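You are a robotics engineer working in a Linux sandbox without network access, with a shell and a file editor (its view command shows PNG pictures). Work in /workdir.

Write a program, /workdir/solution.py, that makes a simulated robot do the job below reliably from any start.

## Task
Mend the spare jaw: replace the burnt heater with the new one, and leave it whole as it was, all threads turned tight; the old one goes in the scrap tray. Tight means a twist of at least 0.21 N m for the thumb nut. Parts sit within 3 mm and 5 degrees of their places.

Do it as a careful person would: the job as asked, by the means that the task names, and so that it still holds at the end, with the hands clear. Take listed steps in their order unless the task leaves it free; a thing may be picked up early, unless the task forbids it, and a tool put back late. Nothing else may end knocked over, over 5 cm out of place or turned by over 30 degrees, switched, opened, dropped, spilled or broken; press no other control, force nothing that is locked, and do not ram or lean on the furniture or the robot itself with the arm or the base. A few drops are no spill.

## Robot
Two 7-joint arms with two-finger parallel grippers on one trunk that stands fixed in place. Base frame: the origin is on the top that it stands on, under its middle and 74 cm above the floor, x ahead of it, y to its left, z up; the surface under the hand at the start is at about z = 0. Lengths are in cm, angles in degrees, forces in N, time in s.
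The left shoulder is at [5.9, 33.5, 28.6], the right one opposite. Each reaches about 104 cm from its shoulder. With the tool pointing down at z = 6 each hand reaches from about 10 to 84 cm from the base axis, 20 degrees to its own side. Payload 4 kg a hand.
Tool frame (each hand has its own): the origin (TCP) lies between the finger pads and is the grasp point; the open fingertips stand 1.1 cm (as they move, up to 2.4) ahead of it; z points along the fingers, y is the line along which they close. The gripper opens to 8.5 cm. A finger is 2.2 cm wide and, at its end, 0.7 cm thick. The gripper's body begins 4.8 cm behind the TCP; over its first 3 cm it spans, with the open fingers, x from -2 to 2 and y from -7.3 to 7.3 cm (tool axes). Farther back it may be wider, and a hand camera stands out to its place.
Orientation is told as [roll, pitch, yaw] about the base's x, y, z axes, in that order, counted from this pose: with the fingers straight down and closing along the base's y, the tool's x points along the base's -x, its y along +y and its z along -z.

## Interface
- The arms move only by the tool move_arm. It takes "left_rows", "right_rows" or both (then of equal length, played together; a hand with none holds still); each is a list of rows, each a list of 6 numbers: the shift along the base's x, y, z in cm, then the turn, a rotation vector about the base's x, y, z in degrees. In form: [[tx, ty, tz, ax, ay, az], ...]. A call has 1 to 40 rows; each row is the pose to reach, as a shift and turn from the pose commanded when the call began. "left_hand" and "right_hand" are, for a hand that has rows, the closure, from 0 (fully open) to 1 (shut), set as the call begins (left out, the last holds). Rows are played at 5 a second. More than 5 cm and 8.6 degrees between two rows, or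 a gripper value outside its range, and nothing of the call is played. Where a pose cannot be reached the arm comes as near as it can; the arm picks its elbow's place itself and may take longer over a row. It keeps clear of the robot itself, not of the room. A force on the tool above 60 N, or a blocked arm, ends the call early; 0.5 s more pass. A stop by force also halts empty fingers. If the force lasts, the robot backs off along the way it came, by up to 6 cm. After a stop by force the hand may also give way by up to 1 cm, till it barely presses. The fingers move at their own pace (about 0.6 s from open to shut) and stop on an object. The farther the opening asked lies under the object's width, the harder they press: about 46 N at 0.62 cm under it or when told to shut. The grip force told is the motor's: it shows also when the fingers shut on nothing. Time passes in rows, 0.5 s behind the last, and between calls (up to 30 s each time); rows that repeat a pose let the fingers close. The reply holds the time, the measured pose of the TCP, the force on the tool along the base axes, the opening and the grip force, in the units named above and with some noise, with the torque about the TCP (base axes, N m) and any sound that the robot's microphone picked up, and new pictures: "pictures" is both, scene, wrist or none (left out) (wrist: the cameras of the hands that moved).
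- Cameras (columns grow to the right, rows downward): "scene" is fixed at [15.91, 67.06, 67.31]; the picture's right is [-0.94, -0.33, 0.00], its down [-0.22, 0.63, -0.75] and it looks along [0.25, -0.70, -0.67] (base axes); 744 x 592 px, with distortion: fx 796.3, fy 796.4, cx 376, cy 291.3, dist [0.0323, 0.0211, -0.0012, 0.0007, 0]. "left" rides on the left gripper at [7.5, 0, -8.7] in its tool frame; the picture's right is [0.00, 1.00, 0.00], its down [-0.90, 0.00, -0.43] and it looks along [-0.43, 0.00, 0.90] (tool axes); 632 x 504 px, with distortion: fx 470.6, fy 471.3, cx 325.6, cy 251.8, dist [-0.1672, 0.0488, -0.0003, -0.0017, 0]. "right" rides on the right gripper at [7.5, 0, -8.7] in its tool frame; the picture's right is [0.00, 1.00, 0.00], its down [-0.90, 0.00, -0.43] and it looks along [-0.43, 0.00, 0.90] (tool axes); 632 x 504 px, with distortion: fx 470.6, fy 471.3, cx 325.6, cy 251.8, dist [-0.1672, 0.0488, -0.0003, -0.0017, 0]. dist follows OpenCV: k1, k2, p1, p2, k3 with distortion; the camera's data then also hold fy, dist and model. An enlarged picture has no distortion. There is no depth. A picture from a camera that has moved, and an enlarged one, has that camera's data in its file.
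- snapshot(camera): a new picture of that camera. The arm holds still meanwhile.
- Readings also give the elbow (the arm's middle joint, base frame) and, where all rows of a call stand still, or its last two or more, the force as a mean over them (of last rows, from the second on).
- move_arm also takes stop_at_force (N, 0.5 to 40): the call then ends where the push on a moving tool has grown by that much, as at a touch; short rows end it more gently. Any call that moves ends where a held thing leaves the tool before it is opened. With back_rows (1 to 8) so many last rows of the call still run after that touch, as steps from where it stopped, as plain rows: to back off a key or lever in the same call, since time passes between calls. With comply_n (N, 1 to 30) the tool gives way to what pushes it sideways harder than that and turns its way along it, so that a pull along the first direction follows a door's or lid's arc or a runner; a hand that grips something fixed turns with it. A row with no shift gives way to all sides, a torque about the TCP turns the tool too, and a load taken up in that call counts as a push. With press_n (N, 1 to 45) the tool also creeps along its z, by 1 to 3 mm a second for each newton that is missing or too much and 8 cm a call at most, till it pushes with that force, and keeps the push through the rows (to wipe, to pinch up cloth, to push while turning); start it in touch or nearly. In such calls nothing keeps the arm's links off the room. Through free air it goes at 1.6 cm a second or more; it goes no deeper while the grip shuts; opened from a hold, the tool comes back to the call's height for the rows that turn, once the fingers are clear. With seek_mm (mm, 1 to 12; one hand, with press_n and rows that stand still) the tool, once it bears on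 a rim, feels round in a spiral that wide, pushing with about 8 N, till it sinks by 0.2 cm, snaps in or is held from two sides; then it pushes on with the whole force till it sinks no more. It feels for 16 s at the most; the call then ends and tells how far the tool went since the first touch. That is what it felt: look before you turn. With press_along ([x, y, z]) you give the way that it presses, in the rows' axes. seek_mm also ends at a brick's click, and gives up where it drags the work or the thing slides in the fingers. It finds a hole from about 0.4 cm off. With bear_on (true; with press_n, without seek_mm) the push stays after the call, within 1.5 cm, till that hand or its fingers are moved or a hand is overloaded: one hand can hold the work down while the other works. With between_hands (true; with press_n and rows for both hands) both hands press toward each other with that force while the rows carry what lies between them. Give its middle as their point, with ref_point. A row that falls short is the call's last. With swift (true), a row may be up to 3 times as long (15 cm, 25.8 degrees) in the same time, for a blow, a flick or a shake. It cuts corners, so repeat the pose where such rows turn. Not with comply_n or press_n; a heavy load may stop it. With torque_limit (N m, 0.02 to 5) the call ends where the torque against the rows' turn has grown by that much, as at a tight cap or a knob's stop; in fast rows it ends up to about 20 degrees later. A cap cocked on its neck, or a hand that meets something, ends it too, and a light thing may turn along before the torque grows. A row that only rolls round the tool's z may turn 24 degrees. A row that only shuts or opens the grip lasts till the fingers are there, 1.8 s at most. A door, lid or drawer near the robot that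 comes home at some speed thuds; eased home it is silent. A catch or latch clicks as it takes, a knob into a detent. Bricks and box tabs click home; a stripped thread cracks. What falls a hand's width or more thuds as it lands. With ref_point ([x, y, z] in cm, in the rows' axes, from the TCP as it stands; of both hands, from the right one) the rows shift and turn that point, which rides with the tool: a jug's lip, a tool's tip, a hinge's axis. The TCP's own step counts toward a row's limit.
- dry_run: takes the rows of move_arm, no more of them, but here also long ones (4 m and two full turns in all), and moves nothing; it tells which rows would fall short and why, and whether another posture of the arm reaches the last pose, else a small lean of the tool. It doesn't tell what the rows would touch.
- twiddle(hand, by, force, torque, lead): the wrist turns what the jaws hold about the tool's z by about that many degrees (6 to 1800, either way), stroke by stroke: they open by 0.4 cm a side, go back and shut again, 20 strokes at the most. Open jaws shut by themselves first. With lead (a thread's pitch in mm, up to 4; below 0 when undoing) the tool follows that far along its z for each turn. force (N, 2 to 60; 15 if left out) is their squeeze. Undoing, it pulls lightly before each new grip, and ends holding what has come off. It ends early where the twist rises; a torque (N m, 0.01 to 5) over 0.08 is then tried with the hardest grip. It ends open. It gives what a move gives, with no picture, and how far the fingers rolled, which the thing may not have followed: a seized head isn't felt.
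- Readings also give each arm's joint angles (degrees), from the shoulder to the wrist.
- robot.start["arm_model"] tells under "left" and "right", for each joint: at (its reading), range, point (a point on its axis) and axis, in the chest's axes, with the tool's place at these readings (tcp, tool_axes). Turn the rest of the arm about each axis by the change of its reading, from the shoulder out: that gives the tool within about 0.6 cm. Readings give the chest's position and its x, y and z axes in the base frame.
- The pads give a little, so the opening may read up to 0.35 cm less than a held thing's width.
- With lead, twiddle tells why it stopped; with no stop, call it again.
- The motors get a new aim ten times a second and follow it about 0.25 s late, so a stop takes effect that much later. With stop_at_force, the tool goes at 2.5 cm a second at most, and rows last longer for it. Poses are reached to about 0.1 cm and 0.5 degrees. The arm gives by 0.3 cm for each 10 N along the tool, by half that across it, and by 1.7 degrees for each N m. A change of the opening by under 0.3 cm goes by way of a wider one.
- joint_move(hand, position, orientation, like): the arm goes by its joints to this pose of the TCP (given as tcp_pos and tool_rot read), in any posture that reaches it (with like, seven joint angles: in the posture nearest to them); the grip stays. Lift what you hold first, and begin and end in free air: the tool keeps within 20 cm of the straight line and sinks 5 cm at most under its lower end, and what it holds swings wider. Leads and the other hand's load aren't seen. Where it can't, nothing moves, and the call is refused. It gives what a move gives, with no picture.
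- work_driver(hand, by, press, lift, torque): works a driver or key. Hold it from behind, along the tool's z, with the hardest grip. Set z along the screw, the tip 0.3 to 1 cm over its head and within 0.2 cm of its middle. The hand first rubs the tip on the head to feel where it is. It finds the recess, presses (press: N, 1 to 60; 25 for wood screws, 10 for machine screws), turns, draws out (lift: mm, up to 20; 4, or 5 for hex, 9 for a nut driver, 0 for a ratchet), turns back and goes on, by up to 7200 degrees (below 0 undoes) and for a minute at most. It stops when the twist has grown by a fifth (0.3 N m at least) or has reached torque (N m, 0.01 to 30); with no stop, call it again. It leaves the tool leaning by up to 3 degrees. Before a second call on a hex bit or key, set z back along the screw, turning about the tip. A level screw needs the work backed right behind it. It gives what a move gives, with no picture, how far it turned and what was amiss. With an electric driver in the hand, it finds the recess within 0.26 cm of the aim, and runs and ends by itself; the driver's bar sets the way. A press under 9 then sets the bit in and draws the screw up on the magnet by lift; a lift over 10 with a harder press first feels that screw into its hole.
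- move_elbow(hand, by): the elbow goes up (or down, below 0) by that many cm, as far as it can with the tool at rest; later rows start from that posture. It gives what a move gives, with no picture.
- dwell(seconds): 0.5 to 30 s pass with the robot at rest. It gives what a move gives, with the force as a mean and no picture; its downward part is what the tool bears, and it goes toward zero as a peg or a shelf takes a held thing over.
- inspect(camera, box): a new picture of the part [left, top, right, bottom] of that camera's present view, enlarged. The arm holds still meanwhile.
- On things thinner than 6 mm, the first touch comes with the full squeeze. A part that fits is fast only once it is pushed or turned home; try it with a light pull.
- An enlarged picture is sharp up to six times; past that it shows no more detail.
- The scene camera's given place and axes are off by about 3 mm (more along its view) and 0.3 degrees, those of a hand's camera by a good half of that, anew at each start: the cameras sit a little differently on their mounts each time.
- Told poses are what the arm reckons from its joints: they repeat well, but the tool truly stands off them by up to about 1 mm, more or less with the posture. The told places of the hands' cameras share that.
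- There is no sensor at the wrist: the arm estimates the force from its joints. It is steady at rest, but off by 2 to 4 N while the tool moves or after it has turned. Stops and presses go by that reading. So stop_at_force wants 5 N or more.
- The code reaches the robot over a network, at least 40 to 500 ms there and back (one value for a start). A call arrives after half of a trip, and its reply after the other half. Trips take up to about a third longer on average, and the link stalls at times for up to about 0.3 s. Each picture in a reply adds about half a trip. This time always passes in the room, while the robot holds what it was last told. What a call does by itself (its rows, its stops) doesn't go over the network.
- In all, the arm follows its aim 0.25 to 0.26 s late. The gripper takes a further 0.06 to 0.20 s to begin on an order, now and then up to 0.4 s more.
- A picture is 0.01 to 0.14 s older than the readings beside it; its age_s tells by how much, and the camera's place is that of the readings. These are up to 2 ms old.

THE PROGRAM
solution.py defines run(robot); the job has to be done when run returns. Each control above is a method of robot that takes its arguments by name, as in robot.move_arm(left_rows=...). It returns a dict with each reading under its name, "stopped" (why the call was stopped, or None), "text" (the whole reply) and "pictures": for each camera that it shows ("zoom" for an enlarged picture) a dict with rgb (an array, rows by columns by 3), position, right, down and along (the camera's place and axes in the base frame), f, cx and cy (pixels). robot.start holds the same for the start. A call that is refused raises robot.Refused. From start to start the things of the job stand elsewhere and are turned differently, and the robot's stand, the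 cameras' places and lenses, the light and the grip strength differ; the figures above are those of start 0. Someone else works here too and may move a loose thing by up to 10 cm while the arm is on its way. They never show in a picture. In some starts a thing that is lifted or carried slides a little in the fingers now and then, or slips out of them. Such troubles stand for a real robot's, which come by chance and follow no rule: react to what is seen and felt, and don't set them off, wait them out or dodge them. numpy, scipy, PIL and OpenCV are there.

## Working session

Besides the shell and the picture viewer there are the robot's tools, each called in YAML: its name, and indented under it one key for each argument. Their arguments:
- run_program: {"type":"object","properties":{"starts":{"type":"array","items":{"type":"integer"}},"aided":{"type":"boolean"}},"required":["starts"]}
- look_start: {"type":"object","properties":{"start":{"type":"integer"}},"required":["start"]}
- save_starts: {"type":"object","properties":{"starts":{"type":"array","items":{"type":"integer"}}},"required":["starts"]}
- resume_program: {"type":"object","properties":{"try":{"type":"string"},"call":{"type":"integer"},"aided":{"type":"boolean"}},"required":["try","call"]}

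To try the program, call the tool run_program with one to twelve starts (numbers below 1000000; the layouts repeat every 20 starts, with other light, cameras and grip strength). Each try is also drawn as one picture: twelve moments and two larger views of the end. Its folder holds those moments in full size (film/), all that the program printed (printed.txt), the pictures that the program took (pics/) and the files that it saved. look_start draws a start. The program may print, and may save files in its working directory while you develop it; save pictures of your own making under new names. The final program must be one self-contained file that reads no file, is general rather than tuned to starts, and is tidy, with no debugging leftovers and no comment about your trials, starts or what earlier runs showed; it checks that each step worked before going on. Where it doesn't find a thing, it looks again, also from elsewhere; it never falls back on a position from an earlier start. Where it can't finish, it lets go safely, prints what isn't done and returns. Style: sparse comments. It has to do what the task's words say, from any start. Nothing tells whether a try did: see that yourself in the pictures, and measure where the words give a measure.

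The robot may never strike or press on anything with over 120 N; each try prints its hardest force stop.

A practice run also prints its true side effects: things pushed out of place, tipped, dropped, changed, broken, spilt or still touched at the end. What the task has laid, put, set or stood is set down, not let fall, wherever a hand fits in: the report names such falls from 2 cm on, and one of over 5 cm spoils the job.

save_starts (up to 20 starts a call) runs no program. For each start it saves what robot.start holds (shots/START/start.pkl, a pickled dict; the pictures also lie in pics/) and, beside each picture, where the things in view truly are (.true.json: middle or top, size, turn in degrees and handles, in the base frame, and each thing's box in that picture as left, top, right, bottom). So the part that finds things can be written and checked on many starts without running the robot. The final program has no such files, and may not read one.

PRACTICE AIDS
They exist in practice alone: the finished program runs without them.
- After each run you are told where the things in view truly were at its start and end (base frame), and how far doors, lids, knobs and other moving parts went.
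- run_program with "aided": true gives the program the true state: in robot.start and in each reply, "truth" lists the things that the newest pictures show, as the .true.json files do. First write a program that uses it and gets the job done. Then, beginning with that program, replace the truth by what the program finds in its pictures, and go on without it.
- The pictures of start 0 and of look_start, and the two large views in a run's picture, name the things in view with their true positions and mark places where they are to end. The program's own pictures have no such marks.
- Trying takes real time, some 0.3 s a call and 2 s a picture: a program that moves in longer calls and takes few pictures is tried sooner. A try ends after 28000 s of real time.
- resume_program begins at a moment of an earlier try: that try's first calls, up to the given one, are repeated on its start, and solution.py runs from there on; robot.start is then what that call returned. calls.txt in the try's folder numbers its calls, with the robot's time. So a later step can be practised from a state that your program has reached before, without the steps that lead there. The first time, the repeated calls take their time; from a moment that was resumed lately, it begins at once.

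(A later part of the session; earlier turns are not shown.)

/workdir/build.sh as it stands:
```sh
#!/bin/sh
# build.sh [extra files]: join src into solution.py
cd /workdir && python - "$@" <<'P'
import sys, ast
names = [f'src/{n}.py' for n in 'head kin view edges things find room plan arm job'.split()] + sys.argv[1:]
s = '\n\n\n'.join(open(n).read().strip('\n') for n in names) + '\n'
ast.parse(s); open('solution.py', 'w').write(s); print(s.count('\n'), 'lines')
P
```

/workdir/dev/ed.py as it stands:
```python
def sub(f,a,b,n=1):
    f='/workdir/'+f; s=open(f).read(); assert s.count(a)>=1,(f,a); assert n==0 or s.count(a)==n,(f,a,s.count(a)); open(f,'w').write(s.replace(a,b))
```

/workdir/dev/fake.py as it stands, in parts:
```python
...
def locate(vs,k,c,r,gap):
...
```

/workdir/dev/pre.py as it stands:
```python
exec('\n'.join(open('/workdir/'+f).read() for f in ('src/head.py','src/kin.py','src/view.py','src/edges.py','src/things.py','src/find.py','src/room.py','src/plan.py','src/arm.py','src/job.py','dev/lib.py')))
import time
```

```bash
cd /workdir && cat dev/fake.py dev/fakeall.sh dev/trace.py dev/drops.py dev/episodes.py
```

```text
"""Crude stand-in robot: checks logic and planning only.
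usage: fake.py N[,x,y,yaw][:part index,nth carry,x,y,z,yaw,pitch,roll (jaw frame)] ..."""
exec(open('/workdir/dev/pre.py').read())
HEAT={9:(24,24,60),10:(14.5,24.7,120)}
class Fake:
    class Refused(Exception): pass
    def __init__(s,n,heater=None,drop=None):
        s.start=pickle.load(open(f'/workdir/shots/{n}/start.pkl','rb')); s.t=0; T=truth(n); s.J=jaw_truth(n)
        s.ch={a:Joints(s.start['arm_model'][a],s.start) for a in ('left','right')}
        s.q={a:np.array([s.start[a+'_joint angles']],float) for a in s.ch}; s.w={a:8.5 for a in s.ch}; s.cmd={a:s.fk(a) for a in s.ch}
        h=heater or HEAT.get(n) or (*T['new heater']['centre'][:2],T['new heater']['yaw'])
        ax=axes(s.J[2])[:,0]; s.tray=s.J+25*ax; s.leaf=T['leaflet']
        s.P=[dict(k=k,c=at_height(s.J+ax*a,k.seat),R=axes(s.J[2]),th=12 if k is NUT else 0,n=0) for k,a in ((NUT,-STUD),(NUT,STUD),(SLEEVE,-STUD),(SLEEVE,STUD),(BAR,0),(BURNT,0))]
        s.P+=[dict(k=HEATER,c=at_height(h,.8),R=axes(h[2]),th=0,n=0)]
        s.held=None; s.swings=0; s.drop=drop; s.falls=[]
    def fk(s,a): P,_,R=s.ch[a].frames(s.q[a]); return P[0,7],R[0]
    def low(s,h):
        z=np.abs(h['R'][2]); k=h['k']
        return h['c'][2]-(np.hypot(*z[:2])*k.half[0]+z[2]*k.half[2] if k.round else z@k.half)
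    def floor(s,h):
        ax=axes(s.J[2]); L=np.abs((h['c']-s.J)@ax)[:2]; k=h['k']
        return (8.1 if k is NUT else k.seat-k.half[2]) if (L<[8,2]).all() else .5 if (np.abs((h['c']-s.tray)@ax)[:2]<[8,5]).all() else 0
    def reply(s,text='',stopped=None,dz=0):
        r=dict(time=s.t,text=text,stopped=stopped)
        for a in s.ch:
            p,R=s.fk(a); r.update({a+'_tcp_pos':(p+[0,0,dz]).round(2).tolist(),a+'_tool_rot':Rotation.from_matrix(R@DOWN).as_euler('xyz',degrees=True).round(1).tolist(),a+'_joint angles':s.q[a][0].round(1).tolist(),a+'_grip_width':s.w[a],a+'_wrist_force':0,a+'_gripper_force':40*(s.w[a]<1 or s.held is not None),a+'_moment':[0,0,0]})
        return r
    def follow(s,a,rows,q):
        p,R=s.cmd[a]; bad=False; c=s.ch[a]
        for r in rows:
            for i in range(6): q,e=c.step(q,(p+r[:3])[None],(turn(r[3:])@R)[None]); q=np.clip(q,*c.limits.T)
            bad|=e[0]>.2
        return q,bad,(p+r[:3],turn(r[3:])@R)
    def dry_run(s,**k):
        a='left' if 'left_rows' in k else 'right'; assert len(k[a+'_rows'])<=40
        rows=np.vstack([np.zeros(6),k[a+'_rows']]); fine=[]
        for u,v in zip(rows,rows[1:]):
            for f in np.linspace(0,1,7)[1:]: fine.append(u+f*(v-u))
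        return dict(text='out of reach' if s.follow(a,fine,s.q[a])[1] else 'every row is in reach')
    def move_arm(s,**k):
        a='left' if 'left_rows' in k else 'right'; rows=np.array(k[a+'_rows']); assert 1<=len(rows)<=40
        for u,v in zip(np.vstack([np.zeros(6),rows]),rows):
            d=turn_between(turn(u[3:]),turn(v[3:])); assert np.linalg.norm((v-u)[:3])<=5 and (np.linalg.norm(d)<=8.6 or np.hypot(*d[:2])<.2 and abs(d[2])<24),(u,v)
        p,R=s.cmd[a]; tip=p+TIP*R[:,2]
        if a+'_hand' in k:
            w=8.6*(1-k[a+'_hand'])
            if w>1:
                if s.held and not s.held['th']: f=s.low(s.held)-s.floor(s.held); s.held['c'][2]-=f; s.falls.append(f)
                s.held=None; s.w[a]=w
            elif not s.held:
                c=[x for x in s.P if (np.abs((tip-x['c'])@x['R'])<np.array(x['k'].half)+.3).all()]
                s.held=max(c,key=lambda x:x['c'][2]) if c else None; s.w[a]=2*(np.abs(R[:,1]@s.held['R'])@s.held['k'].half if not s.held['k'].round else s.held['k'].half[1]) if c else 0
                if c and not s.held['k'].round:
                    L=s.held['R'].T@R[:,1]; i=np.abs(L).argmax(); s.w[a]=2*s.held['k'].half[i]; s.held['R']=Rotation.align_vectors([R[:,1]],[s.held['R'][:,i]*np.sign(L[i])])[0].as_matrix()@s.held['R']
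        s.q[a],bad,s.cmd[a]=s.follow(a,rows,s.q[a]); s.t+=len(rows)/5+.8; h=s.held; dz=0; stop=None
        if h:
            d=rows[-1]; spin=round(d[5]/176)
            if h['th']>0 or (h['k'] is NUT and spin<0 and 7.8<h['c'][2]<9.1):
                h['th']-=spin
                if h['th']>12: h['th']=12; stop='torque'
                if h['th']>0: h['c'][2]=8.2+(12-h['th'])*.061; dz=min(0,h['c'][2]-.6+TIP-s.cmd[a][0][2])
            else:
                h['c']=p+d[:3]+turn(d[3:])@(h['c']-p); h['R']=turn(d[3:])@h['R']
                if np.hypot(*d[:2])>3:
                    h['n']+=1
                    if s.drop and h is s.P[int(s.drop[0])] and h['n']==s.drop[1]:
                        h['c']=axes(s.J[2])@s.drop[2:5]+at_height(s.J,0); h['R']=axes(s.J[2]+s.drop[5],*s.drop[6:]); s.held=None; s.w[a]=0; s.cmd[a]=s.fk(a)
                        return s.reply('the held thing left the tool','left')
                f=s.floor(h)-s.low(h)
                if f>0 and 'stop_at_force' in k:
                    s.q[a],_,s.cmd[a]=s.follow(a,np.array([[0,0,f,0,0,0]]),s.q[a]); h['c'][2]+=f; return s.reply("on the row's line",'force')
        return s.reply('out of reach' if bad else '',stop,dz)
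    def twiddle(s,hand,**k): s.held=None; s.w[hand]=4.2; s.cmd[hand]=s.fk(hand); return s.reply('torque asked')
    def joint_move(s,hand,like,**k): s.q[hand]=np.array([like]); s.cmd[hand]=s.fk(hand); s.t+=4; s.swings+=1; return s.reply()
    def snapshot(s,camera):
        pic=dict(s.start['pictures'][camera])
        if camera!='scene':
            p,R=s.fk(camera); t=np.radians(25.45); A=np.array([[0,1,0],[-np.cos(t),0,-np.sin(t)],[-np.sin(t),0,np.cos(t)]])@R.T
            pic.update(position=p+R@CAMERA,right=A[0],down=A[1],along=A[2])
        v=View(pic); im=np.zeros(v.rgb.shape,np.uint8)+100
        back=axes(s.J[2])[:,1]; g=np.mgrid[-14:100:4,-60:60:4].reshape(2,-1).T
        for c in g[g@back[:2]<(62 if back[0]>.5 else 42)]:
            Q=np.c_[c+np.array([[0,0],[4,0],[4,4],[0,4]]),np.zeros(4)]
            if (((Q-v.position)@v.axes[2])>8).all(): cv2.fillConvexPoly(im,v.project(Q).astype(np.int32),(80,110,90))
        def solid(Q):
            if (((Q-v.position)@v.axes[2])>3).all(): cv2.fillConvexPoly(im,cv2.convexHull(v.project(Q).astype(np.int32)),(100,100,100))
        def box(p,h,t): solid(np.array(list(product((-h[0],h[0]),(-h[1],h[1]),(0,t))))@axes(p[2]).T+[p[0],p[1],0])
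        box(s.J,PLATE_HALF,.8); box(s.J,(8.3,2.5),9); box(s.tray,TRAY_HALF,3); box((-2,0,0),(9,4),11); box((6,33,0),(5,5),25); box((6,-33,0),(5,5),25)
        for x in np.arange(-21,21,6): solid(np.array([(x+u,y,z) for u in (0,6) for y,z in ((-9.5,0),(9.5,0),(4,26.5))])@axes(s.J[2]).T+[*s.leaf['centre'][:2],0])
        for x in s.P:
            if x is not s.held: solid(np.array(list(product((-1,1),repeat=3)))*x['k'].half@x['R'].T+x['c'])
        pic['rgb']=im; return dict(text='',pictures={camera:pic})
def seen(v,p): return v.sees(np.array([[p[0],p[1],1.]]))[0]
def find_jaw(vs,*a): return F.J.copy()
def find_tray(vs,*a): return F.tray.copy() if any(seen(v,F.tray) for v in vs) else None
def calibrate(vs,j): return F.J.copy(),np.zeros(6),1
def fit_held(*a): return np.zeros(5),1
def fit_part(v,k,g,*a): return np.array(g,float),1
def part_candidates(v,k,c,r): return [(1,*x['c'][:2],np.degrees(np.arctan2(x['R'][1,0],x['R'][0,0]))) for x in F.P if x['k'] is k and x['c'][2]<1.6 and seen(v,x['c']) and np.linalg.norm(x['c'][:2]-c)<r]
def locate(vs,k,c,r,gap):
    out=[]
    for x in F.P:
        if x['k'] is k and np.abs(x['c'][:2]-c).max()<r and len(vs)>1:
            R=x['R']
            if k.round: z=R[:,2]; e=[np.degrees(np.arctan2(z[1],z[0])),np.degrees(np.arccos(np.clip(z[2],-1,1))),0]
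            else:
                e=Rotation.from_matrix(R).as_euler('xyz',degrees=True)[::-1]
                if abs(e[2])>135: e=[e[0]+180,180-e[1],wrap(e[2]+180)]
            out.append((np.r_[x['c'],e],.9))
    return out
import warnings; warnings.simplefilter('ignore')
exec(open('/workdir/dev/trace.py').read())
if __name__=='__main__':
  for arg in sys.argv[1:]:
    n,*d=arg.split(':'); n,*h=map(float,n.split(',')); n=int(n); F=Fake(n,h,list(map(float,d[0].split(','))) if d else None); os.makedirs(f'/tmp/fake/{arg}',exist_ok=True); os.chdir(f'/tmp/fake/{arg}')
    print(arg,end=' '); t=_time.process_time(); run(F); L=open('log.txt').read()
    ups=[round(x['R'][2,2],2) for x in F.P if x['k'].top]
    print('    sim %.0f cpu %.0f swings %d picks %d fall %.1f'%(F.t,_time.process_time()-t,F.swings,L.count('>> pick'),max(F.falls,default=0)),'UP' if min(ups)>.99 else ups,'costs',' '.join(a[0]+'%.0f'%float(b) for a,b in re.findall(r'approach .*Plan\((\w+) ([\d.]+)',L)[8:48]),flush=True)
export OMP_NUM_THREADS=1; cd /workdir; (python dev/fake.py 0 1 2 3 4 5 6 7 8 9 > /tmp/a.txt & python dev/fake.py 10 11 12 13 14 15 16 17 18 19 > /tmp/b.txt; wait); cat /tmp/a.txt /tmp/b.txt | paste - - | sed 's/The jaw is mended. | CPU [0-9]* | \[\]//' | cut -c1-220


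import sys, time as _time, traceback
_run = run
def _f(a): return np.round(np.asarray(a, float), 2).tolist()
_seen = set()
def _changes(r):
    new = [str((t['name'][:6], t['centre'], t['yaw'], t['tilt'])) for t in r.get('truth', []) if 'centre' in t and 'leaf' not in t['name']]
    new = [x for x in new if x not in _seen]; _seen.update(new); return 'TRUTH ' + ' '.join(new) if new else ''
class _Proxy:
    def __init__(s, r): s._r, s.start, s.Refused, s.n = r, r.start, r.Refused, 0
    def __getattr__(s, name):
        def call(**kw):
            s.n += 1
            r = getattr(s._r, name)(**kw)
            side = kw.get('hand') or kw.get('camera') or ('left' if 'left_rows' in kw else 'right')
            known = ('time:', 'left_', 'right_', 'chest ', 'left joints allow', 'right joints allow')
            extra = ' | '.join(l[:260] for l in r['text'].split('\n') if l and not l.startswith(known))
            if name == 'snapshot':
                print('#%d snap' % s.n, side, _changes(r))
            elif name == 'dry_run':
                if 'every row' not in extra: print('#%d DRY' % s.n, extra)
            else:
                g = lambda k: r[side + '_' + k]
                o = {k: v for k, v in kw.items() if not k.endswith('rows') and k not in ('position', 'orientation', 'like', 'hand')}
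                print('#%d t%.0f' % (s.n, r['time']), name[:2], side[0], len(kw.get(side + '_rows', [])), {k[-6:]: round(v, 2) for k, v in o.items()} or '', g('tcp_pos'), g('tool_rot'), 'F', g('wrist_force'), 'Mz', g('moment')[2], 'w', g('grip_width'), 'j', [round(x) for x in g('joint angles')], ('!! ' + extra) if extra else '')
            return r
        return call
def _show(v):
    if isinstance(v, Part): return '%s<%s %s>' % (v.kind.name, v.place, None if v.pose is None else _f(v.pose))
    if isinstance(v, Kind): return v.name
    if isinstance(v, Plan): return 'Plan(%s %.1f %s %s)' % (v.arm.side, v.cost, None if v.posture is None else np.round(v.posture).tolist(), np.round(v.route[:2][-1], 1).tolist())
    if isinstance(v, (str, bool, np.bool_, type(None))): return str(v)
    if isinstance(v, (float, int, np.floating)): return '%.2f' % v
    if isinstance(v, np.ndarray): return str(_f(v)) if v.size < 10 and v.ndim == 1 else '.'
    if isinstance(v, (tuple, list)): return '(' + ' '.join(_show(x) for x in v[:4]) + ')' if not (v and isinstance(v[0], (Plan, View))) else '%d' % len(v)
    return '.'
def _wrap(f, name, before):
    def g(*a, **k):
        if before: print('>>', name, *[_show(x) for x in a if _show(x) != '.'])
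        t = _time.process_time(); r = f(*a, **k); t = _time.process_time() - t
        if not before: print('  =', name, *[_show(x) for x in a if _show(x) != '.'], '->', _show(r), '(%.1fs)' % t if t > 0.5 else '')
        return r
    return g
for _n in ('bring', 'find', 'unscrew', 'tighten', 'set_down', 'fit', 'pick', 'close_on'): setattr(Job, _n, _wrap(getattr(Job, _n), _n, True))
for _n in ('approach', 'plan', 'sight', 'verify_seat', 'is_caught'): setattr(Job, _n, _wrap(getattr(Job, _n), _n, False))
for _n in ('fit_held', 'fit_part', 'calibrate', 'find_jaw', 'find_tray', 'part_candidates', 'locate', 'settle'): globals()[_n] = _wrap(globals()[_n], _n, False)
def run(robot):
    out = sys.stdout; sys.stdout = open('log.txt', 'w', buffering=1)
    try: _run(_Proxy(robot))
    except Exception: traceback.print_exc(file=sys.stdout)
    print('CPU %.0f' % _time.process_time())
    sys.stdout = out
    L = open('log.txt').read().split('\n')
    print(L[-3][:200], '|', L[-2], '|', [l[:60] for l in L if l.startswith(('thumb', 'spacer', 'crimp', 'new h', 'burnt'))][:4])

_plan = dict(at=None, rng=None)
_play = Arm.play
def _play2(self, poses, opening=None, **options):
    if self.load and _plan['at'] is not None and opening is None and not options:
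        k = _plan['at']
        if k < len(poses):
            _plan['at'] = None
            if k: _play(self, poses[:k])
            load, self.load = self.load, None
            rest = poses[k:k + 2]
            print('DROP', load.kind.name, 'from', _f(self.pose))
            try:
                self.call('move_arm', **{self.side + '_rows': self.rows(rest).tolist(), self.side + '_hand': 1 - (self.width + 0.9) / 8.6})
                self.sync(); _play(self, self.pose[None], 0)
            finally: self.load = load
            raise Mishap('INJECTED')
        _plan['at'] -= len(poses)
    return _play(self, poses, opening, **options)
Arm.play = _play2
Job.tighten = lambda self, part, pose: (self.let_go(part, SEAT, pose), True)[1]
_verify = Job.verify_seat
Job.verify_seat = lambda self, part: _verify(self, part) if part.kind is not NUT else (self.arm.go(at_height(self.arm.pose, 14)), True)[1]
def _work(self, steps):
    rng = np.random.default_rng(int(abs(self.robot.start['right_tcp_pos'][0]) * 1000) + int(np.asarray(self.robot.start['pictures']['scene']['rgb']).sum()) % 1000)
    self.survey(); self.choose_main(); self.measure_jaw(); self.measure_tray()
    print('MOUNT', self.main.side, self.main.mount.tolist(), self.jaw.tolist())
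    moves = [([*self.nuts, *self.sleeves, self.bar], BENCH), ([self.burnt], TRAY), ([self.heater], SEAT), ([self.bar, *self.sleeves], SEAT), (self.nuts, SEAT)]
    failed = []
    for parts, goal in moves:
        for part in parts:
            if part in failed or goal == SEAT and any(p.kind in (HEATER, BAR, BAR_ON_EDGE, BURNT) and p.place != ASTRAY and p.place != LOST for p in failed): continue
            _plan['at'] = int(rng.integers(7, 17) if part.place == SEAT else rng.integers(3, 13))
            t = self.arm.reply['time']
            try: self.bring(part, goal); print('RESULT ok', part.kind.name, goal, '%.0f' % (self.arm.reply['time'] - t), _plan['at'] is None)
            except Mishap as m:
                print('RESULT FAILED', part.kind.name, goal, m); failed.append(part); _plan['at'] = None
                try:
                    self.back_off()
                    if self.arm.load: self.bring(part, BENCH)
                except Mishap: pass
    if not failed: steps.clear()
    _plan['at'] = None
Job.work = _work
"""episodes(run): every find() of a traced run, with the triples of views that it took"""
def episodes(run):
    d = '/workdir/runs/' + run
    L = open(d + '/log.txt').read().split('\n')
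    files = sorted((f for f in glob.glob(d + '/pics/*.png') if '/000_' not in f), key=lambda f: int(f.split('/')[-1].split('_')[0]))
    k, out, cur, snaps = -1, [], None, []
    for n, l in enumerate(L, 1):
        if re.match(r'#\d+ snap', l): k += 1; snaps.append(files[k])
        if l.startswith('MOUNT'):
            side = l.split()[1]; mount, jaw = [np.array(json.loads(x)) for x in re.findall(r'\[[^]]*\]', l)]
        m = re.match(r'>> find (.*)<(.*?) (\[.*\]|None)>', l)
        if m and m[3] != 'None':
            cur = dict(run=run[-3:], line=n, name=m[1], place=m[2], pose=np.array(json.loads(m[3])), triples=[], mount=mount, jaw=jaw, side=side, result=None); out.append(cur)
        m = re.match(r'  = locate (\d) .*? (\[.*?\]) ([0-9.]+) -> (.*)', l)
        if m and cur:
            b = re.match(r'\(\((\[.*?\]) ([0-9.]+)', m[4])
            cur['triples'].append(dict(files=snaps[-int(m[1]):], centre=np.array(json.loads(m[2])), radius=float(m[3]), best=(np.array(json.loads(b[1])), float(b[2])) if b else (None, 0)))
        m = re.match(r'  = settle .*? (\[.*?\]) ->', l)
        if m and cur: cur['result'] = np.array(json.loads(m[1]))
    return out
def views_at(e, i=0): return [View(load(f), e['mount'] if e['side'] in f.split('/')[-1] else None, 8.5) for f in e['triples'][i]['files']]
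def draw(v, k, pose, s, size=300):
    rot = axes(*pose[3:]); P = v.project(k.outline((v.position - pose[:3]) @ rot).points @ rot.T + pose[:3]); u = v.project(pose[:3])
    im = cv2.getRectSubPix(v.rgb, (2 * s, 2 * s), tuple(map(float, u))); im = np.clip(cv2.resize(im, (size, size), interpolation=cv2.INTER_CUBIC), 0, 255).astype(np.uint8).copy()
    for p in (P - u) * size / 2 / s + size / 2 - .5: cv2.circle(im, tuple(int(round(x)) for x in p), 0, (255, 0, 255), -1)
    return im
KINDS = {k.name: k for k in (NUT, SLEEVE, BAR, HEATER, BURNT)}
def pics(run):
    return {int(f.split('/')[-1].split('_')[0]): f for f in glob.glob('/workdir/runs/%s/pics/*.png' % run)}
def look(f, mount, width):
    side = f.split('_')[-1][:-4]; d = os.path.dirname(f)
    st = pickle.load(open('/workdir/shots/0/start.pkl', 'rb')); v0 = View(st['pictures'][side]); tcp = np.array(st[side + '_tcp_pos'])
    v = View(load(f), mount, width); rot = v.told_axes.T @ (v0.told_axes @ DOWN); v.tool = rot, v.told_position - rot @ ((v0.told_position - tcp) @ DOWN); return v
def recalibrate(run, nums):
    P = pics(run); V = [look(P[n], None, 8.5) for n in nums]
    found = [find_jaw([v]) for v in V]; found = [p for p in found if p is not None]
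    return calibrate(V, np.r_[np.median(found, 0)[:2], found[0][2]])
```

```bash
cd /workdir && cat dev/pre.py && python - <<'P'
exec(open('/workdir/dev/ed.py').read())
sub('dev/fake.py',"def locate(vs,k,c,r,gap):","def locate(vs,k,c,r,gap,hunches):")
sub('dev/trace.py',"for _n in ('fit_held', 'fit_part', 'calibrate', 'find_jaw', 'find_tray', 'part_candidates', 'locate', 'settle')","_locate = locate\ndef locate(*a): return sorted(_locate(*a), key=lambda x: -x[1])\nfor _n in ('fit_held', 'fit_part', 'calibrate', 'find_jaw', 'find_tray', 'part_candidates', 'locate', 'settle')")
sub('dev/trace.py',"'sight', 'verify_seat', 'is_caught')","'sight', 'verify_seat', 'is_caught', 'examine', 'measure_jaw')")
P
./build.sh && time timeout 560 sh dev/fakeall.sh
```

```text
exec('\n'.join(open('/workdir/'+f).read() for f in ('src/head.py','src/kin.py','src/view.py','src/edges.py','src/things.py','src/find.py','src/room.py','src/plan.py','src/arm.py','src/job.py','dev/lib.py')))
import time
1709 lines
0 	    sim 784 cpu 30 swings 7 picks 12 fall 0.0 UP costs r4 r14 r8 r16 r10 r8 r6 r12 r11 r16 r14 r14 r11 r7 r8 r3 r7 r4 r3 r1 r4 r2 r7 r5 r8 r5
1 	    sim 777 cpu 28 swings 7 picks 12 fall 0.0 UP costs r5 r16 r10 r15 r10 r10 r8 r13 r11 r30 r21 r15 r10 r7 r5 r2 r5 r3 r2 r1 r9 r2 r8 r7 r8 r6
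2 	    sim 771 cpu 29 swings 6 picks 12 fall 0.0 UP costs l4 l14 l9 l12 l8 l10 l8 l10 l9 l17 l15 l4 l2 l2 l10 l3 l5 l3 l4 l2 l3 l2 l7 l4 l7 l5
3 	    sim 771 cpu 30 swings 6 picks 12 fall 0.0 UP costs r5 r15 r9 r13 r9 r10 r8 r14 r11 r16 r15 r11 r9 r6 r11 r5 r7 r5 r5 r3 r5 r3 r8 r5 r9 r7
4 	    sim 778 cpu 33 swings 7 picks 12 fall 0.0 UP costs r9 r11 r6 r14 r9 r8 r7 r12 r11 r16 r14 r17 r5 r10 r9 r4 r9 r6 r5 r4 r4 r3 r9 r8 r11 r9
5 	    sim 816 cpu 33 swings 10 picks 13 fall 0.0 UP costs l3 l23 l14 l14 l10 l16 l11 l9 l9 l16 l14 l2 l1 l2 r42 r18 l26 l4 l3 l2 l7 l4 l5 l2 l13 l9 l10 l8
6 	    sim 774 cpu 33 swings 7 picks 12 fall 0.0 UP costs r5 r15 r10 r16 r12 r11 r9 r9 r8 r18 r16 r15 r10 r7 r5 r2 r4 r2 r2 r1 r2 r1 r7 r6 r8 r5
7 	    sim 788 cpu 32 swings 7 picks 12 fall 0.0 UP costs r4 r14 r8 r19 r12 r8 r6 r13 r12 r20 r14 r14 r11 r7 r7 r4 r8 r4 r3 r2 r9 r1 r7 r3 r8 r6
8 	    sim 774 cpu 33 swings 7 picks 12 fall 0.0 UP costs r5 r14 r9 r15 r10 r11 r8 r10 r9 r15 r14 r12 r11 r6 r6 r3 r5 r2 r3 r1 r5 r1 r7 r5 r8 r5
9 	    sim 776 cpu 31 swings 7 picks 12 fall 0.0 UP costs r5 r14 r9 r15 r10 r9 r8 r15 r14 r17 r15 r12 r11 r6 r9 r3 r5 r3 r3 r1 r3 r2 r6 r5 r8 r4
10 	    sim 786 cpu 28 swings 7 picks 12 fall 0.0 UP costs r5 r16 r11 r18 r11 r16 r12 r13 r13 r19 r18 r12 r6 r5 r41 r13 r7 r4 r4 r3 r6 r3 r6 r5 r8 r6
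11 	    sim 815 cpu 32 swings 10 picks 13 fall 0.0 UP costs l3 l22 l14 l16 l8 l15 l14 l12 l10 l21 l19 l3 l1 l0 r44 r21 l23 l8 l4 l2 l8 l5 l4 l1 l11 l8 l9 l5
12 	    sim 773 cpu 29 swings 7 picks 12 fall 0.0 UP costs r5 r16 r10 r15 r10 r10 r9 r11 r8 r22 r12 r13 r8 r4 r3 r1 r4 r2 r2 r1 r2 r1 r7 r6 r9 r7
13 	    sim 798 cpu 35 swings 7 picks 13 fall 0.0 UP costs l4 l15 l8 l14 l8 l15 l12 l12 l9 l20 l17 l4 l2 l1 l33 l20 l19 l5 l4 l2 l3 l1 l3 l1 l8 l6 l8 l6
14 	    sim 773 cpu 34 swings 6 picks 12 fall 0.0 UP costs r9 r13 r8 r15 r10 r7 r6 r11 r10 r12 r10 r13 r2 r7 r7 r4 r5 r3 r3 r2 r3 r2 r7 r4 r8 r6
15 	    sim 790 cpu 34 swings 6 picks 13 fall 0.0 UP costs l3 l19 l13 l17 l10 l14 l10 l17 l13 l25 l20 l3 l1 l1 l42 l24 l6 l5 l4 l2 l5 l1 l8 l2 l7 l5 l9 l5
16 	    sim 775 cpu 31 swings 7 picks 12 fall 0.0 UP costs r5 r14 r9 r16 r11 r9 r8 r14 r12 r16 r13 r12 r11 r6 r7 r3 r4 r2 r3 r1 r2 r1 r7 r5 r9 r4
17 	    sim 821 cpu 36 swings 10 picks 13 fall 0.0 UP costs l6 l16 l9 l17 l12 l9 l8 l18 l14 l18 l17 l8 l6 l7 r30 r16 l18 l1 l4 l2 l4 l1 l3 l1 l8 l6 l8 l6
18 	    sim 812 cpu 35 swings 11 picks 13 fall 0.0 UP costs l3 l17 l8 l14 l8 l10 l9 l11 l10 l23 l20 l5 l3 l3 r31 r15 l20 l3 l4 l2 l3 l1 l3 l1 l8 l6 l9 l7
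19 	    sim 774 cpu 30 swings 7 picks 12 fall 0.0 UP costs r5 r14 r9 r15 r10 r9 r8 r15 r14 r22 r20 r13 r11 r6 r7 r4 r9 r3 r4 r2 r3 r2 r6 r3 r8 r4
real	5m32.976s
user	10m25.479s
sys	0m13.830s
```

```bash
cd /workdir && export OMP_NUM_THREADS=1; (timeout 560 python dev/fake.py 11:4,1,0,-11,0.9,10,180,0 3:4,1,3,10,0.9,30,180,0 0:4,2,0,10,1.5,10,0,90 6:0,1,-5,10,1.47,40,90,0 8:1,1,4,10,0.8,0,180,0 > /tmp/a.txt & timeout 560 python dev/fake.py 4:4,1,0,-12,0.9,70,180,0 7:4,1,-3,11,7.5,70,90,0 2:6,1,2,9,0.8,30,0,0 9:5,1,12,9,0.8,30,0,0 12:2,1,0,9,1.05,30,90,0 > /tmp/b.txt; wait); cat /tmp/a.txt /tmp/b.txt | cut -c1-260
```

```text
11:4,1,0,-11,0.9,10,180,0 The jaw is mended. | CPU 57 | ['crimp bar: it left the fingers']
    sim 932 cpu 57 swings 12 picks 15 fall 0.0 UP costs l3 l22 l14 l16 l8 l15 l14 l12 l10 l21 l2 l5 l5 l5 l1 l1 l2 l4 l137 l28 l5 l6 l4 l60 l31 l6 l6 l4 l8 l1 l0 r44 r24 l24 l3 l14 l8 l8 l5 l4
3:4,1,3,10,0.9,30,180,0 The jaw is mended. | CPU 110 | ['crimp bar: it left the fingers']
    sim 865 cpu 52 swings 7 picks 14 fall 0.0 UP costs r5 r15 r9 r13 r9 r10 r8 r14 r11 r16 r3 r9 r5 r6 r1 r5 r7 r124 r16 r2 r1 r4 r42 r19 r1 r8 r3 r9 r7 r3 r7 r2 r8 r2 r2 r0 r3 r1 r7 r5
0:4,2,0,10,1.5,10,0,90 The jaw is mended. | CPU 155 | ['crimp bar: it left the fingers']
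    sim 890 cpu 45 swings 7 picks 15 fall 0.0 UP costs r4 r14 r8 r16 r10 r8 r6 r12 r11 r16 r14 r14 r11 r7 r8 r3 r7 r2 r7 r3 r115 r12 r3 r8 r5 r40 r12 r2 r7 r5 r4 r2 r3 r1 r2 r1 r7 r5 r7 r6
6:0,1,-5,10,1.47,40,90,0 The jaw is mended. | CPU 197 | ['thumb nut: it left the fingers']
    sim 867 cpu 41 swings 7 picks 14 fall 0.0 UP costs r5 r15 r3 r6 r6 r6 r2 r4 r7 r80 r8 r0 r5 r7 r37 r16 r2 r7 r5 r12 r8 r8 r7 r8 r7 r12 r10 r13 r8 r5 r7 r3 r4 r3 r4 r2 r3 r2 r7 r5
8:1,1,4,10,0.8,0,180,0 The jaw is mended. | CPU 241 | ['thumb nut: it left the fingers']
    sim 855 cpu 45 swings 8 picks 14 fall 0.0 UP costs r5 r14 r9 r15 r4 r8 r5 r110 r16 r4 r3 r2 r36 r12 r2 r1 r5 r9 r7 r9 r7 r15 r13 r11 r9 r6 r7 r4 r6 r4 r4 r3 r3 r2 r7 r4 r8 r6
4:4,1,0,-12,0.9,70,180,0 The jaw is mended. | CPU 62 | ['crimp bar: it left the fingers']
    sim 887 cpu 61 swings 9 picks 14 fall 0.0 UP costs r9 r11 r6 r14 r9 r8 r7 r12 r11 r16 r3 r9 r1 r6 r2 r5 r8 r3 r6 r3 r113 r17 r4 r3 r6 r36 r15 r2 r7 r4 r15 r3 r8 r7 r3 r9 r5 r3 r2 r3
7:4,1,-3,11,7.5,70,90,0 The jaw is mended. | CPU 112 | ['crimp bar: it left the fingers']
    sim 893 cpu 50 swings 7 picks 14 fall 0.0 UP costs r4 r14 r8 r19 r12 r8 r6 r13 r12 r20 r2 r5 r10 r6 r2 r7 r6 r3 r4 r1 r106 r15 r3 r3 r2 r39 r20 r3 r8 r2 r13 r10 r6 r8 r4 r9 r7 r4 r2 r4
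2:6,1,2,9,0.8,30,0,0 The jaw is mended. | CPU 145 | ['new heater: it left the fingers']
    sim 829 cpu 33 swings 6 picks 14 fall 0.0 UP costs l4 l14 l9 l12 l8 l10 l8 l10 l9 l17 l15 l4 l2 l2 l10 l2 l5 l4 l29 l15 l2 l3 l5 l7 l3 l4 l2 l3 l1 l3 l1 l8 l5 l8 l7
9:5,1,12,9,0.8,30,0,0 The jaw is mended. | CPU 174 | ['burnt heater: it left the fingers']
    sim 801 cpu 29 swings 7 picks 13 fall 0.0 UP costs r5 r14 r9 r15 r10 r9 r8 r15 r14 r17 r15 r12 r7 r6 r2 r14 r10 r6 r6 r3 r5 r3 r3 r1 r3 r1 r7 r5 r8 r5
12:2,1,0,9,1.05,30,90,0 The jaw is mended. | CPU 214 | ['spacer sleeve: it left the fingers']
    sim 810 cpu 41 swings 6 picks 13 fall 0.0 UP costs r5 r16 r10 r15 r10 r10 r5 r4 r8 r60 r14 r4 r8 r4 r10 r8 r16 r13 r14 r9 r6 r8 r4 r6 r4 r5 r3 r4 r3 r8 r6 r10 r8
```

```bash
cd /workdir && python - <<'P'
exec(open('/workdir/dev/ed.py').read())
sub('dev/trace.py',"            return r\n        return call","            if r.get('time', 0) > _CAP: raise RuntimeError('CAP')\n            return r\n        return call")
sub('dev/trace.py',"_seen = set()","_seen, _CAP = set(), 1900")
P
./build.sh dev/trace.py
```

```text
1767 lines
```

run_program:
  starts: [811,803,804,805,819,807,906,909,910,914,915,918]
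  aided: true

```text
start 811: the program ran to its end; ended at 1190 s after 518 calls; force stops 0; side effects: none; picture: runs/026_start811/film.png
truly, at the start (base frame, cm): new heater middle [4.9, 18.5, 0.8], turned 89.0 degrees; crimp bar middle [26.5, 5.0, 5.0], turned -90.0 degrees; spacer sleeve middle [26.5, 11.2, 6.6], turned -90.0 degrees; spacer sleeve middle [26.5, -1.2, 6.6], turned -90.0 degrees; thumb nut middle [26.5, 11.2, 8.2], turned -90.0 degrees; thumb nut middle [26.5, -1.2, 8.2], turned -90.0 degrees; scrap top [26.5, -20.0, 0.5], turned -90.0 degrees; leaflet middle [52.3, 8.0, 13.3], turned -99.0 degrees; scrap tray middle [26.5, -20.0, 1.5], turned -90.0 degrees
truly, at the end (base frame, cm): crimp bar middle [26.4, 5.0, 5.0], turned -90.0 degrees; spacer sleeve middle [26.4, 11.2, 6.6], turned -32.0 degrees; spacer sleeve middle [26.4, -1.2, 6.6], turned -90.0 degrees; thumb nut middle [26.5, 11.2, 8.2], turned -69.0 degrees; thumb nut middle [26.5, -1.2, 8.2], turned 24.0 degrees
The jaw is mended. | CPU 127 | ['crimp bar: it is no longer in the fingers', 'spacer sleeve: it left the fingers']

start 803: the program ran to its end; ended at 1221 s after 486 calls; force stops 0; side effects: none; picture: runs/026_start803/film.png
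truly, at the start (base frame, cm): new heater middle [42.7, 19.9, 0.8], turned 160.0 degrees; crimp bar middle [31.5, 5.0, 5.0], turned -90.0 degrees; spacer sleeve middle [31.5, 11.2, 6.6], turned -90.0 degrees; spacer sleeve middle [31.5, -1.2, 6.6], turned -90.0 degrees; thumb nut middle [31.5, 11.2, 8.2], turned -90.0 degrees; thumb nut middle [31.5, -1.2, 8.2], turned -90.0 degrees; scrap top [31.5, -20.0, 0.5], turned -90.0 degrees; leaflet middle [61.2, -3.6, 13.3], turned -84.0 degrees; scrap tray middle [31.5, -20.0, 1.5], turned -90.0 degrees
truly, at the end (base frame, cm): new heater middle [31.5, 5.0, 4.3], turned 90.0 degrees; crimp bar middle [31.6, 5.0, 5.0], turned -90.0 degrees; spacer sleeve middle [31.6, -1.2, 6.6], turned -90.0 degrees; thumb nut middle [31.5, 11.2, 8.2], turned -58.0 degrees; thumb nut middle [31.5, -1.2, 8.2], turned -96.0 degrees; burnt heater middle [31.7, -20.2, 1.3], turned -90.0 degrees; scrap top [31.5, -20.0, 0.5], turned -90.0 degrees
The jaw is mended. | CPU 89 | ['crimp bar: the right arm fell short of its goal', 'thumb nut: it is no longer in the fingers']

start 804: the program ran to its end; ended at 1038 s after 461 calls; force stops 0; side effects: none; picture: runs/026_start804/film.png
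truly, at the start (base frame, cm): new heater middle [45.1, 5.6, 0.8], turned -19.0 degrees; crimp bar middle [55.0, -3.5, 5.0], turned 0.0 degrees; spacer sleeve middle [48.8, -3.5, 6.6], turned 0.0 degrees; spacer sleeve middle [61.2, -3.5, 6.6], turned 0.0 degrees; thumb nut middle [48.8, -3.5, 8.2], turned 0.0 degrees; thumb nut middle [61.2, -3.5, 8.2], turned 0.0 degrees; scrap top [80.0, -3.5, 0.5], turned 0.0 degrees; leaflet middle [68.4, 21.3, 13.3], turned -2.0 degrees
truly, at the end (base frame, cm): new heater middle [55.0, -3.5, 4.3], turned 0.0 degrees; crimp bar middle [55.0, -3.4, 5.0], turned 0.0 degrees; spacer sleeve middle [48.7, -3.5, 6.6], turned -30.0 degrees; spacer sleeve middle [61.2, -3.5, 6.6], turned 0.0 degrees; thumb nut middle [48.8, -3.5, 8.2], turned 125.0 degrees; thumb nut middle [61.2, -3.5, 8.2], turned -72.0 degrees; burnt heater middle [80.0, -3.6, 1.3], turned 0.0 degrees; scrap top [80.0, -3.5, 0.5], turned 0.0 degrees
The jaw is mended. | CPU 64 | ['thumb nut: it is no longer in the fingers']

start 805: the program ran to its end; ended at 1112 s after 460 calls; force stops 0; side effects: none; picture: runs/026_start805/film.png
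truly, at the start (base frame, cm): new heater middle [3.8, 9.8, 0.8], turned 139.0 degrees; crimp bar middle [21.5, 0.0, 5.0], turned -90.0 degrees; spacer sleeve middle [21.5, 6.2, 6.6], turned -90.0 degrees; spacer sleeve middle [21.5, -6.2, 6.6], turned -90.0 degrees; thumb nut middle [21.5, 6.2, 8.2], turned -90.0 degrees; thumb nut middle [21.5, -6.2, 8.2], turned -90.0 degrees; scrap top [21.5, -25.0, 0.5], turned -90.0 degrees; leaflet middle [48.6, 3.3, 13.3], turned -87.0 degrees; scrap tray middle [21.5, -25.0, 1.5], turned -90.0 degrees
truly, at the end (base frame, cm): crimp bar middle [21.5, -0.1, 5.0], turned -90.0 degrees; spacer sleeve middle [21.5, 6.1, 6.6], turned -60.0 degrees; spacer sleeve middle [21.6, -6.2, 6.6], turned -60.0 degrees; thumb nut middle [21.5, -6.2, 8.2], turned 21.0 degrees; burnt heater middle [21.6, -25.0, 1.3], turned -90.0 degrees
The jaw is mended. | CPU 73 | []

start 819: the program ran to its end; ended at 1637 s after 634 calls; force stops 0; side effects: none; picture: runs/026_start819/film.png
truly, at the start (base frame, cm): new heater middle [22.6, 22.8, 0.8], turned -3.0 degrees; crimp bar middle [31.5, 0.0, 5.0], turned -90.0 degrees; spacer sleeve middle [31.5, 6.2, 6.6], turned -90.0 degrees; spacer sleeve middle [31.5, -6.2, 6.6], turned -90.0 degrees; thumb nut middle [31.5, 6.2, 8.2], turned -90.0 degrees; thumb nut middle [31.5, -6.2, 8.2], turned -90.0 degrees; scrap top [31.5, -25.0, 0.5], turned -90.0 degrees; leaflet middle [57.0, -1.3, 13.3], turned -90.0 degrees; scrap tray middle [31.5, -25.0, 1.5], turned -90.0 degrees
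truly, at the end (base frame, cm): crimp bar middle [31.5, 0.1, 5.0], turned -90.0 degrees; spacer sleeve middle [31.5, 6.3, 6.6], turned 150.0 degrees; spacer sleeve middle [31.5, -6.1, 6.6], turned -90.0 degrees; thumb nut middle [31.5, 6.2, 8.2], turned 44.0 degrees; thumb nut middle [31.5, -6.2, 8.2], turned 65.0 degrees
The jaw is mended. | CPU 175 | ['thumb nut: it is no longer in the fingers', 'thumb nut: it is no longer in the fingers', 'thumb nut: it is no longer in the fingers']

start 807: the program ran to its end; ended at 1156 s after 489 calls; force stops 0; side effects: none; picture: runs/026_start807/film.png
truly, at the start (base frame, cm): new heater middle [24.2, 20.2, 0.8], turned 47.0 degrees; crimp bar middle [31.5, -5.0, 5.0], turned -90.0 degrees; spacer sleeve middle [31.5, 1.2, 6.6], turned -90.0 degrees; spacer sleeve middle [31.5, -11.2, 6.6], turned -90.0 degrees; thumb nut middle [31.5, 1.2, 8.2], turned -90.0 degrees; thumb nut middle [31.5, -11.2, 8.2], turned -90.0 degrees; scrap top [31.5, -30.0, 0.5], turned -90.0 degrees; leaflet middle [54.4, 7.8, 13.3], turned -92.0 degrees; scrap tray middle [31.5, -30.0, 1.5], turned -90.0 degrees
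truly, at the end (base frame, cm): crimp bar middle [31.6, -5.0, 5.0], turned -90.0 degrees; spacer sleeve middle [31.6, 1.3, 6.6], turned -150.0 degrees; thumb nut middle [31.5, 1.2, 8.2], turned -58.0 degrees; burnt heater middle [31.7, -30.1, 1.3], turned -90.0 degrees; scrap top [31.5, -30.0, 0.5], turned -90.0 degrees
The jaw is mended. | CPU 67 | ['thumb nut: it is no longer in the fingers']

start 906: the program ran to its end; ended at 970 s after 410 calls; force stops 0; side effects: none; picture: runs/026_start906/film.png
truly, at the start (base frame, cm): new heater middle [33.3, 22.7, 0.8], turned -70.0 degrees; crimp bar middle [26.5, 5.0, 5.0], turned -90.0 degrees; spacer sleeve middle [26.5, 11.2, 6.6], turned -90.0 degrees; spacer sleeve middle [26.5, -1.2, 6.6], turned -90.0 degrees; thumb nut middle [26.5, 11.2, 8.2], turned -90.0 degrees; thumb nut middle [26.5, -1.2, 8.2], turned -90.0 degrees; scrap top [26.5, -20.0, 0.5], turned -90.0 degrees; leaflet middle [56.2, 10.9, 13.3], turned -97.0 degrees; scrap tray middle [26.5, -20.0, 1.5], turned -90.0 degrees
truly, at the end (base frame, cm): new heater middle [26.5, 5.0, 4.3], turned -90.0 degrees; burnt heater middle [26.4, -20.0, 1.3], turned -90.0 degrees
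The jaw is mended. | CPU 63 | []

start 909: the program ran to its end; ended at 900 s after 389 calls; force stops 0; side effects: none; picture: runs/026_start909/film.png
truly, at the start (base frame, cm): new heater middle [28.3, 24.1, 0.8], turned -2.0 degrees; crimp bar middle [31.5, 0.0, 5.0], turned -90.0 degrees; spacer sleeve middle [31.5, 6.2, 6.6], turned -90.0 degrees; spacer sleeve middle [31.5, -6.2, 6.6], turned -90.0 degrees; thumb nut middle [31.5, 6.2, 8.2], turned -90.0 degrees; thumb nut middle [31.5, -6.2, 8.2], turned -90.0 degrees; scrap top [31.5, -25.0, 0.5], turned -90.0 degrees; leaflet middle [55.8, -5.0, 13.3], turned -84.0 degrees; scrap tray middle [31.5, -25.0, 1.5], turned -90.0 degrees
truly, at the end (base frame, cm): new heater middle [31.5, 0.0, 4.3], turned 90.0 degrees; crimp bar middle [31.5, 0.0, 5.0], turned -90.0 degrees; spacer sleeve middle [31.6, 6.2, 6.6], turned -90.0 degrees; spacer sleeve middle [31.4, -6.3, 6.6], turned -90.0 degrees; thumb nut middle [31.5, 6.2, 8.2], turned -103.0 degrees; thumb nut middle [31.5, -6.2, 8.2], turned -15.0 degrees; burnt heater middle [31.4, -25.3, 1.3], turned -90.0 degrees; scrap top [31.5, -25.0, 0.5], turned -90.0 degrees
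The jaw is mended. | CPU 43 | []

start 910: the program ran to its end; ended at 1109 s after 425 calls; force stops 0; side effects: none; picture: runs/026_start910/film.png
truly, at the start (base frame, cm): new heater middle [14.5, 24.7, 0.8], turned 93.0 degrees; crimp bar middle [26.5, 10.0, 5.0], turned -90.0 degrees; spacer sleeve middle [26.5, 16.2, 6.6], turned -90.0 degrees; thumb nut middle [26.5, 16.2, 8.2], turned -90.0 degrees; thumb nut middle [26.5, 3.8, 8.2], turned -90.0 degrees; scrap top [26.5, -15.0, 0.5], turned -90.0 degrees; leaflet middle [53.8, -0.1, 13.3], turned -87.0 degrees; scrap tray middle [26.5, -15.0, 1.5], turned -90.0 degrees
truly, at the end (base frame, cm): crimp bar middle [26.5, 10.1, 5.0], turned -90.0 degrees; thumb nut middle [26.5, 16.2, 8.2], turned -10.0 degrees; thumb nut middle [26.5, 3.8, 8.2], turned -70.0 degrees; burnt heater middle [26.6, -15.1, 1.3], turned -90.0 degrees; scrap top [26.5, -15.0, 0.5], turned -90.0 degrees
The jaw is mended. | CPU 53 | []

start 914: the program ran to its end; ended at 1075 s after 431 calls; force stops 0; side effects: none; picture: runs/026_start914/film.png
truly, at the start (base frame, cm): new heater middle [31.2, 4.6, 0.8], turned 96.0 degrees; crimp bar middle [55.0, -3.5, 5.0], turned 0.0 degrees; spacer sleeve middle [48.8, -3.5, 6.6], turned 0.0 degrees; spacer sleeve middle [61.2, -3.5, 6.6], turned 0.0 degrees; thumb nut middle [48.8, -3.5, 8.2], turned 0.0 degrees; thumb nut middle [61.2, -3.5, 8.2], turned 0.0 degrees; scrap top [80.0, -3.5, 0.5], turned 0.0 degrees; leaflet middle [67.1, 24.0, 13.3], turned -14.0 degrees
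truly, at the end (base frame, cm): new heater middle [55.0, -3.5, 4.3], turned 0.0 degrees; crimp bar middle [55.0, -3.4, 5.0], turned 0.0 degrees; spacer sleeve middle [48.8, -3.4, 6.6], turned 0.0 degrees; spacer sleeve middle [61.3, -3.4, 6.6], turned 0.0 degrees; thumb nut middle [48.8, -3.5, 8.2], turned 144.0 degrees; thumb nut middle [61.2, -3.5, 8.2], turned 27.0 degrees; burnt heater middle [80.1, -3.4, 1.3], turned 0.0 degrees; scrap top [80.0, -3.5, 0.5], turned 0.0 degrees
The jaw is mended. | CPU 43 | []

start 915: the program ran to its end; ended at 1214 s after 488 calls; force stops 0; side effects: none; picture: runs/026_start915/film.png
truly, at the start (base frame, cm): new heater middle [13.2, 4.4, 0.8], turned 118.0 degrees; crimp bar middle [26.5, 0.0, 5.0], turned -90.0 degrees; spacer sleeve middle [26.5, 6.2, 6.6], turned -90.0 degrees; spacer sleeve middle [26.5, -6.2, 6.6], turned -90.0 degrees; thumb nut middle [26.5, 6.2, 8.2], turned -90.0 degrees; thumb nut middle [26.5, -6.2, 8.2], turned -90.0 degrees; scrap top [26.5, -25.0, 0.5], turned -90.0 degrees; leaflet middle [48.1, 6.1, 13.3], turned -75.0 degrees; scrap tray middle [26.5, -25.0, 1.5], turned -90.0 degrees
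truly, at the end (base frame, cm): crimp bar middle [26.5, -0.1, 5.0], turned -90.0 degrees; spacer sleeve middle [26.5, 6.1, 6.6], turned -30.0 degrees; spacer sleeve middle [26.5, -6.3, 6.6], turned -60.0 degrees; thumb nut middle [26.5, 6.2, 8.2], turned 60.0 degrees; thumb nut middle [26.5, -6.2, 8.2], turned 116.0 degrees; burnt heater middle [26.6, -25.2, 1.3], turned -90.0 degrees; scrap top [26.5, -25.0, 0.5], turned -90.0 degrees
The jaw is mended. | CPU 112 | ['crimp bar: it is no longer in the fingers']

start 918: the program ran to its end; ended at 1106 s after 463 calls; force stops 0; side effects: none; picture: runs/026_start918/film.png
truly, at the start (base frame, cm): new heater middle [21.9, 27.0, 0.8], turned -29.0 degrees; crimp bar middle [26.5, -5.0, 5.0], turned -90.0 degrees; spacer sleeve middle [26.5, 1.2, 6.6], turned -90.0 degrees; spacer sleeve middle [26.5, -11.2, 6.6], turned -90.0 degrees; thumb nut middle [26.5, 1.2, 8.2], turned -90.0 degrees; thumb nut middle [26.5, -11.2, 8.2], turned -90.0 degrees; scrap top [26.5, -30.0, 0.5], turned -90.0 degrees; leaflet middle [48.4, 0.1, 13.3], turned -89.0 degrees; scrap tray middle [26.5, -30.0, 1.5], turned -90.0 degrees
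truly, at the end (base frame, cm): crimp bar middle [26.5, -5.1, 5.0], turned -90.0 degrees; spacer sleeve middle [26.5, 1.1, 6.6], turned -60.0 degrees; spacer sleeve middle [26.5, -11.2, 6.6], turned -90.0 degrees; thumb nut middle [26.5, 1.2, 8.2], turned 15.0 degrees; thumb nut middle [26.5, -11.2, 8.2], turned -11.0 degrees; burnt heater middle [26.6, -30.0, 1.3], turned -90.0 degrees; scrap top [26.5, -30.0, 0.5], turned -90.0 degrees
The jaw is mended. | CPU 49 | []
```

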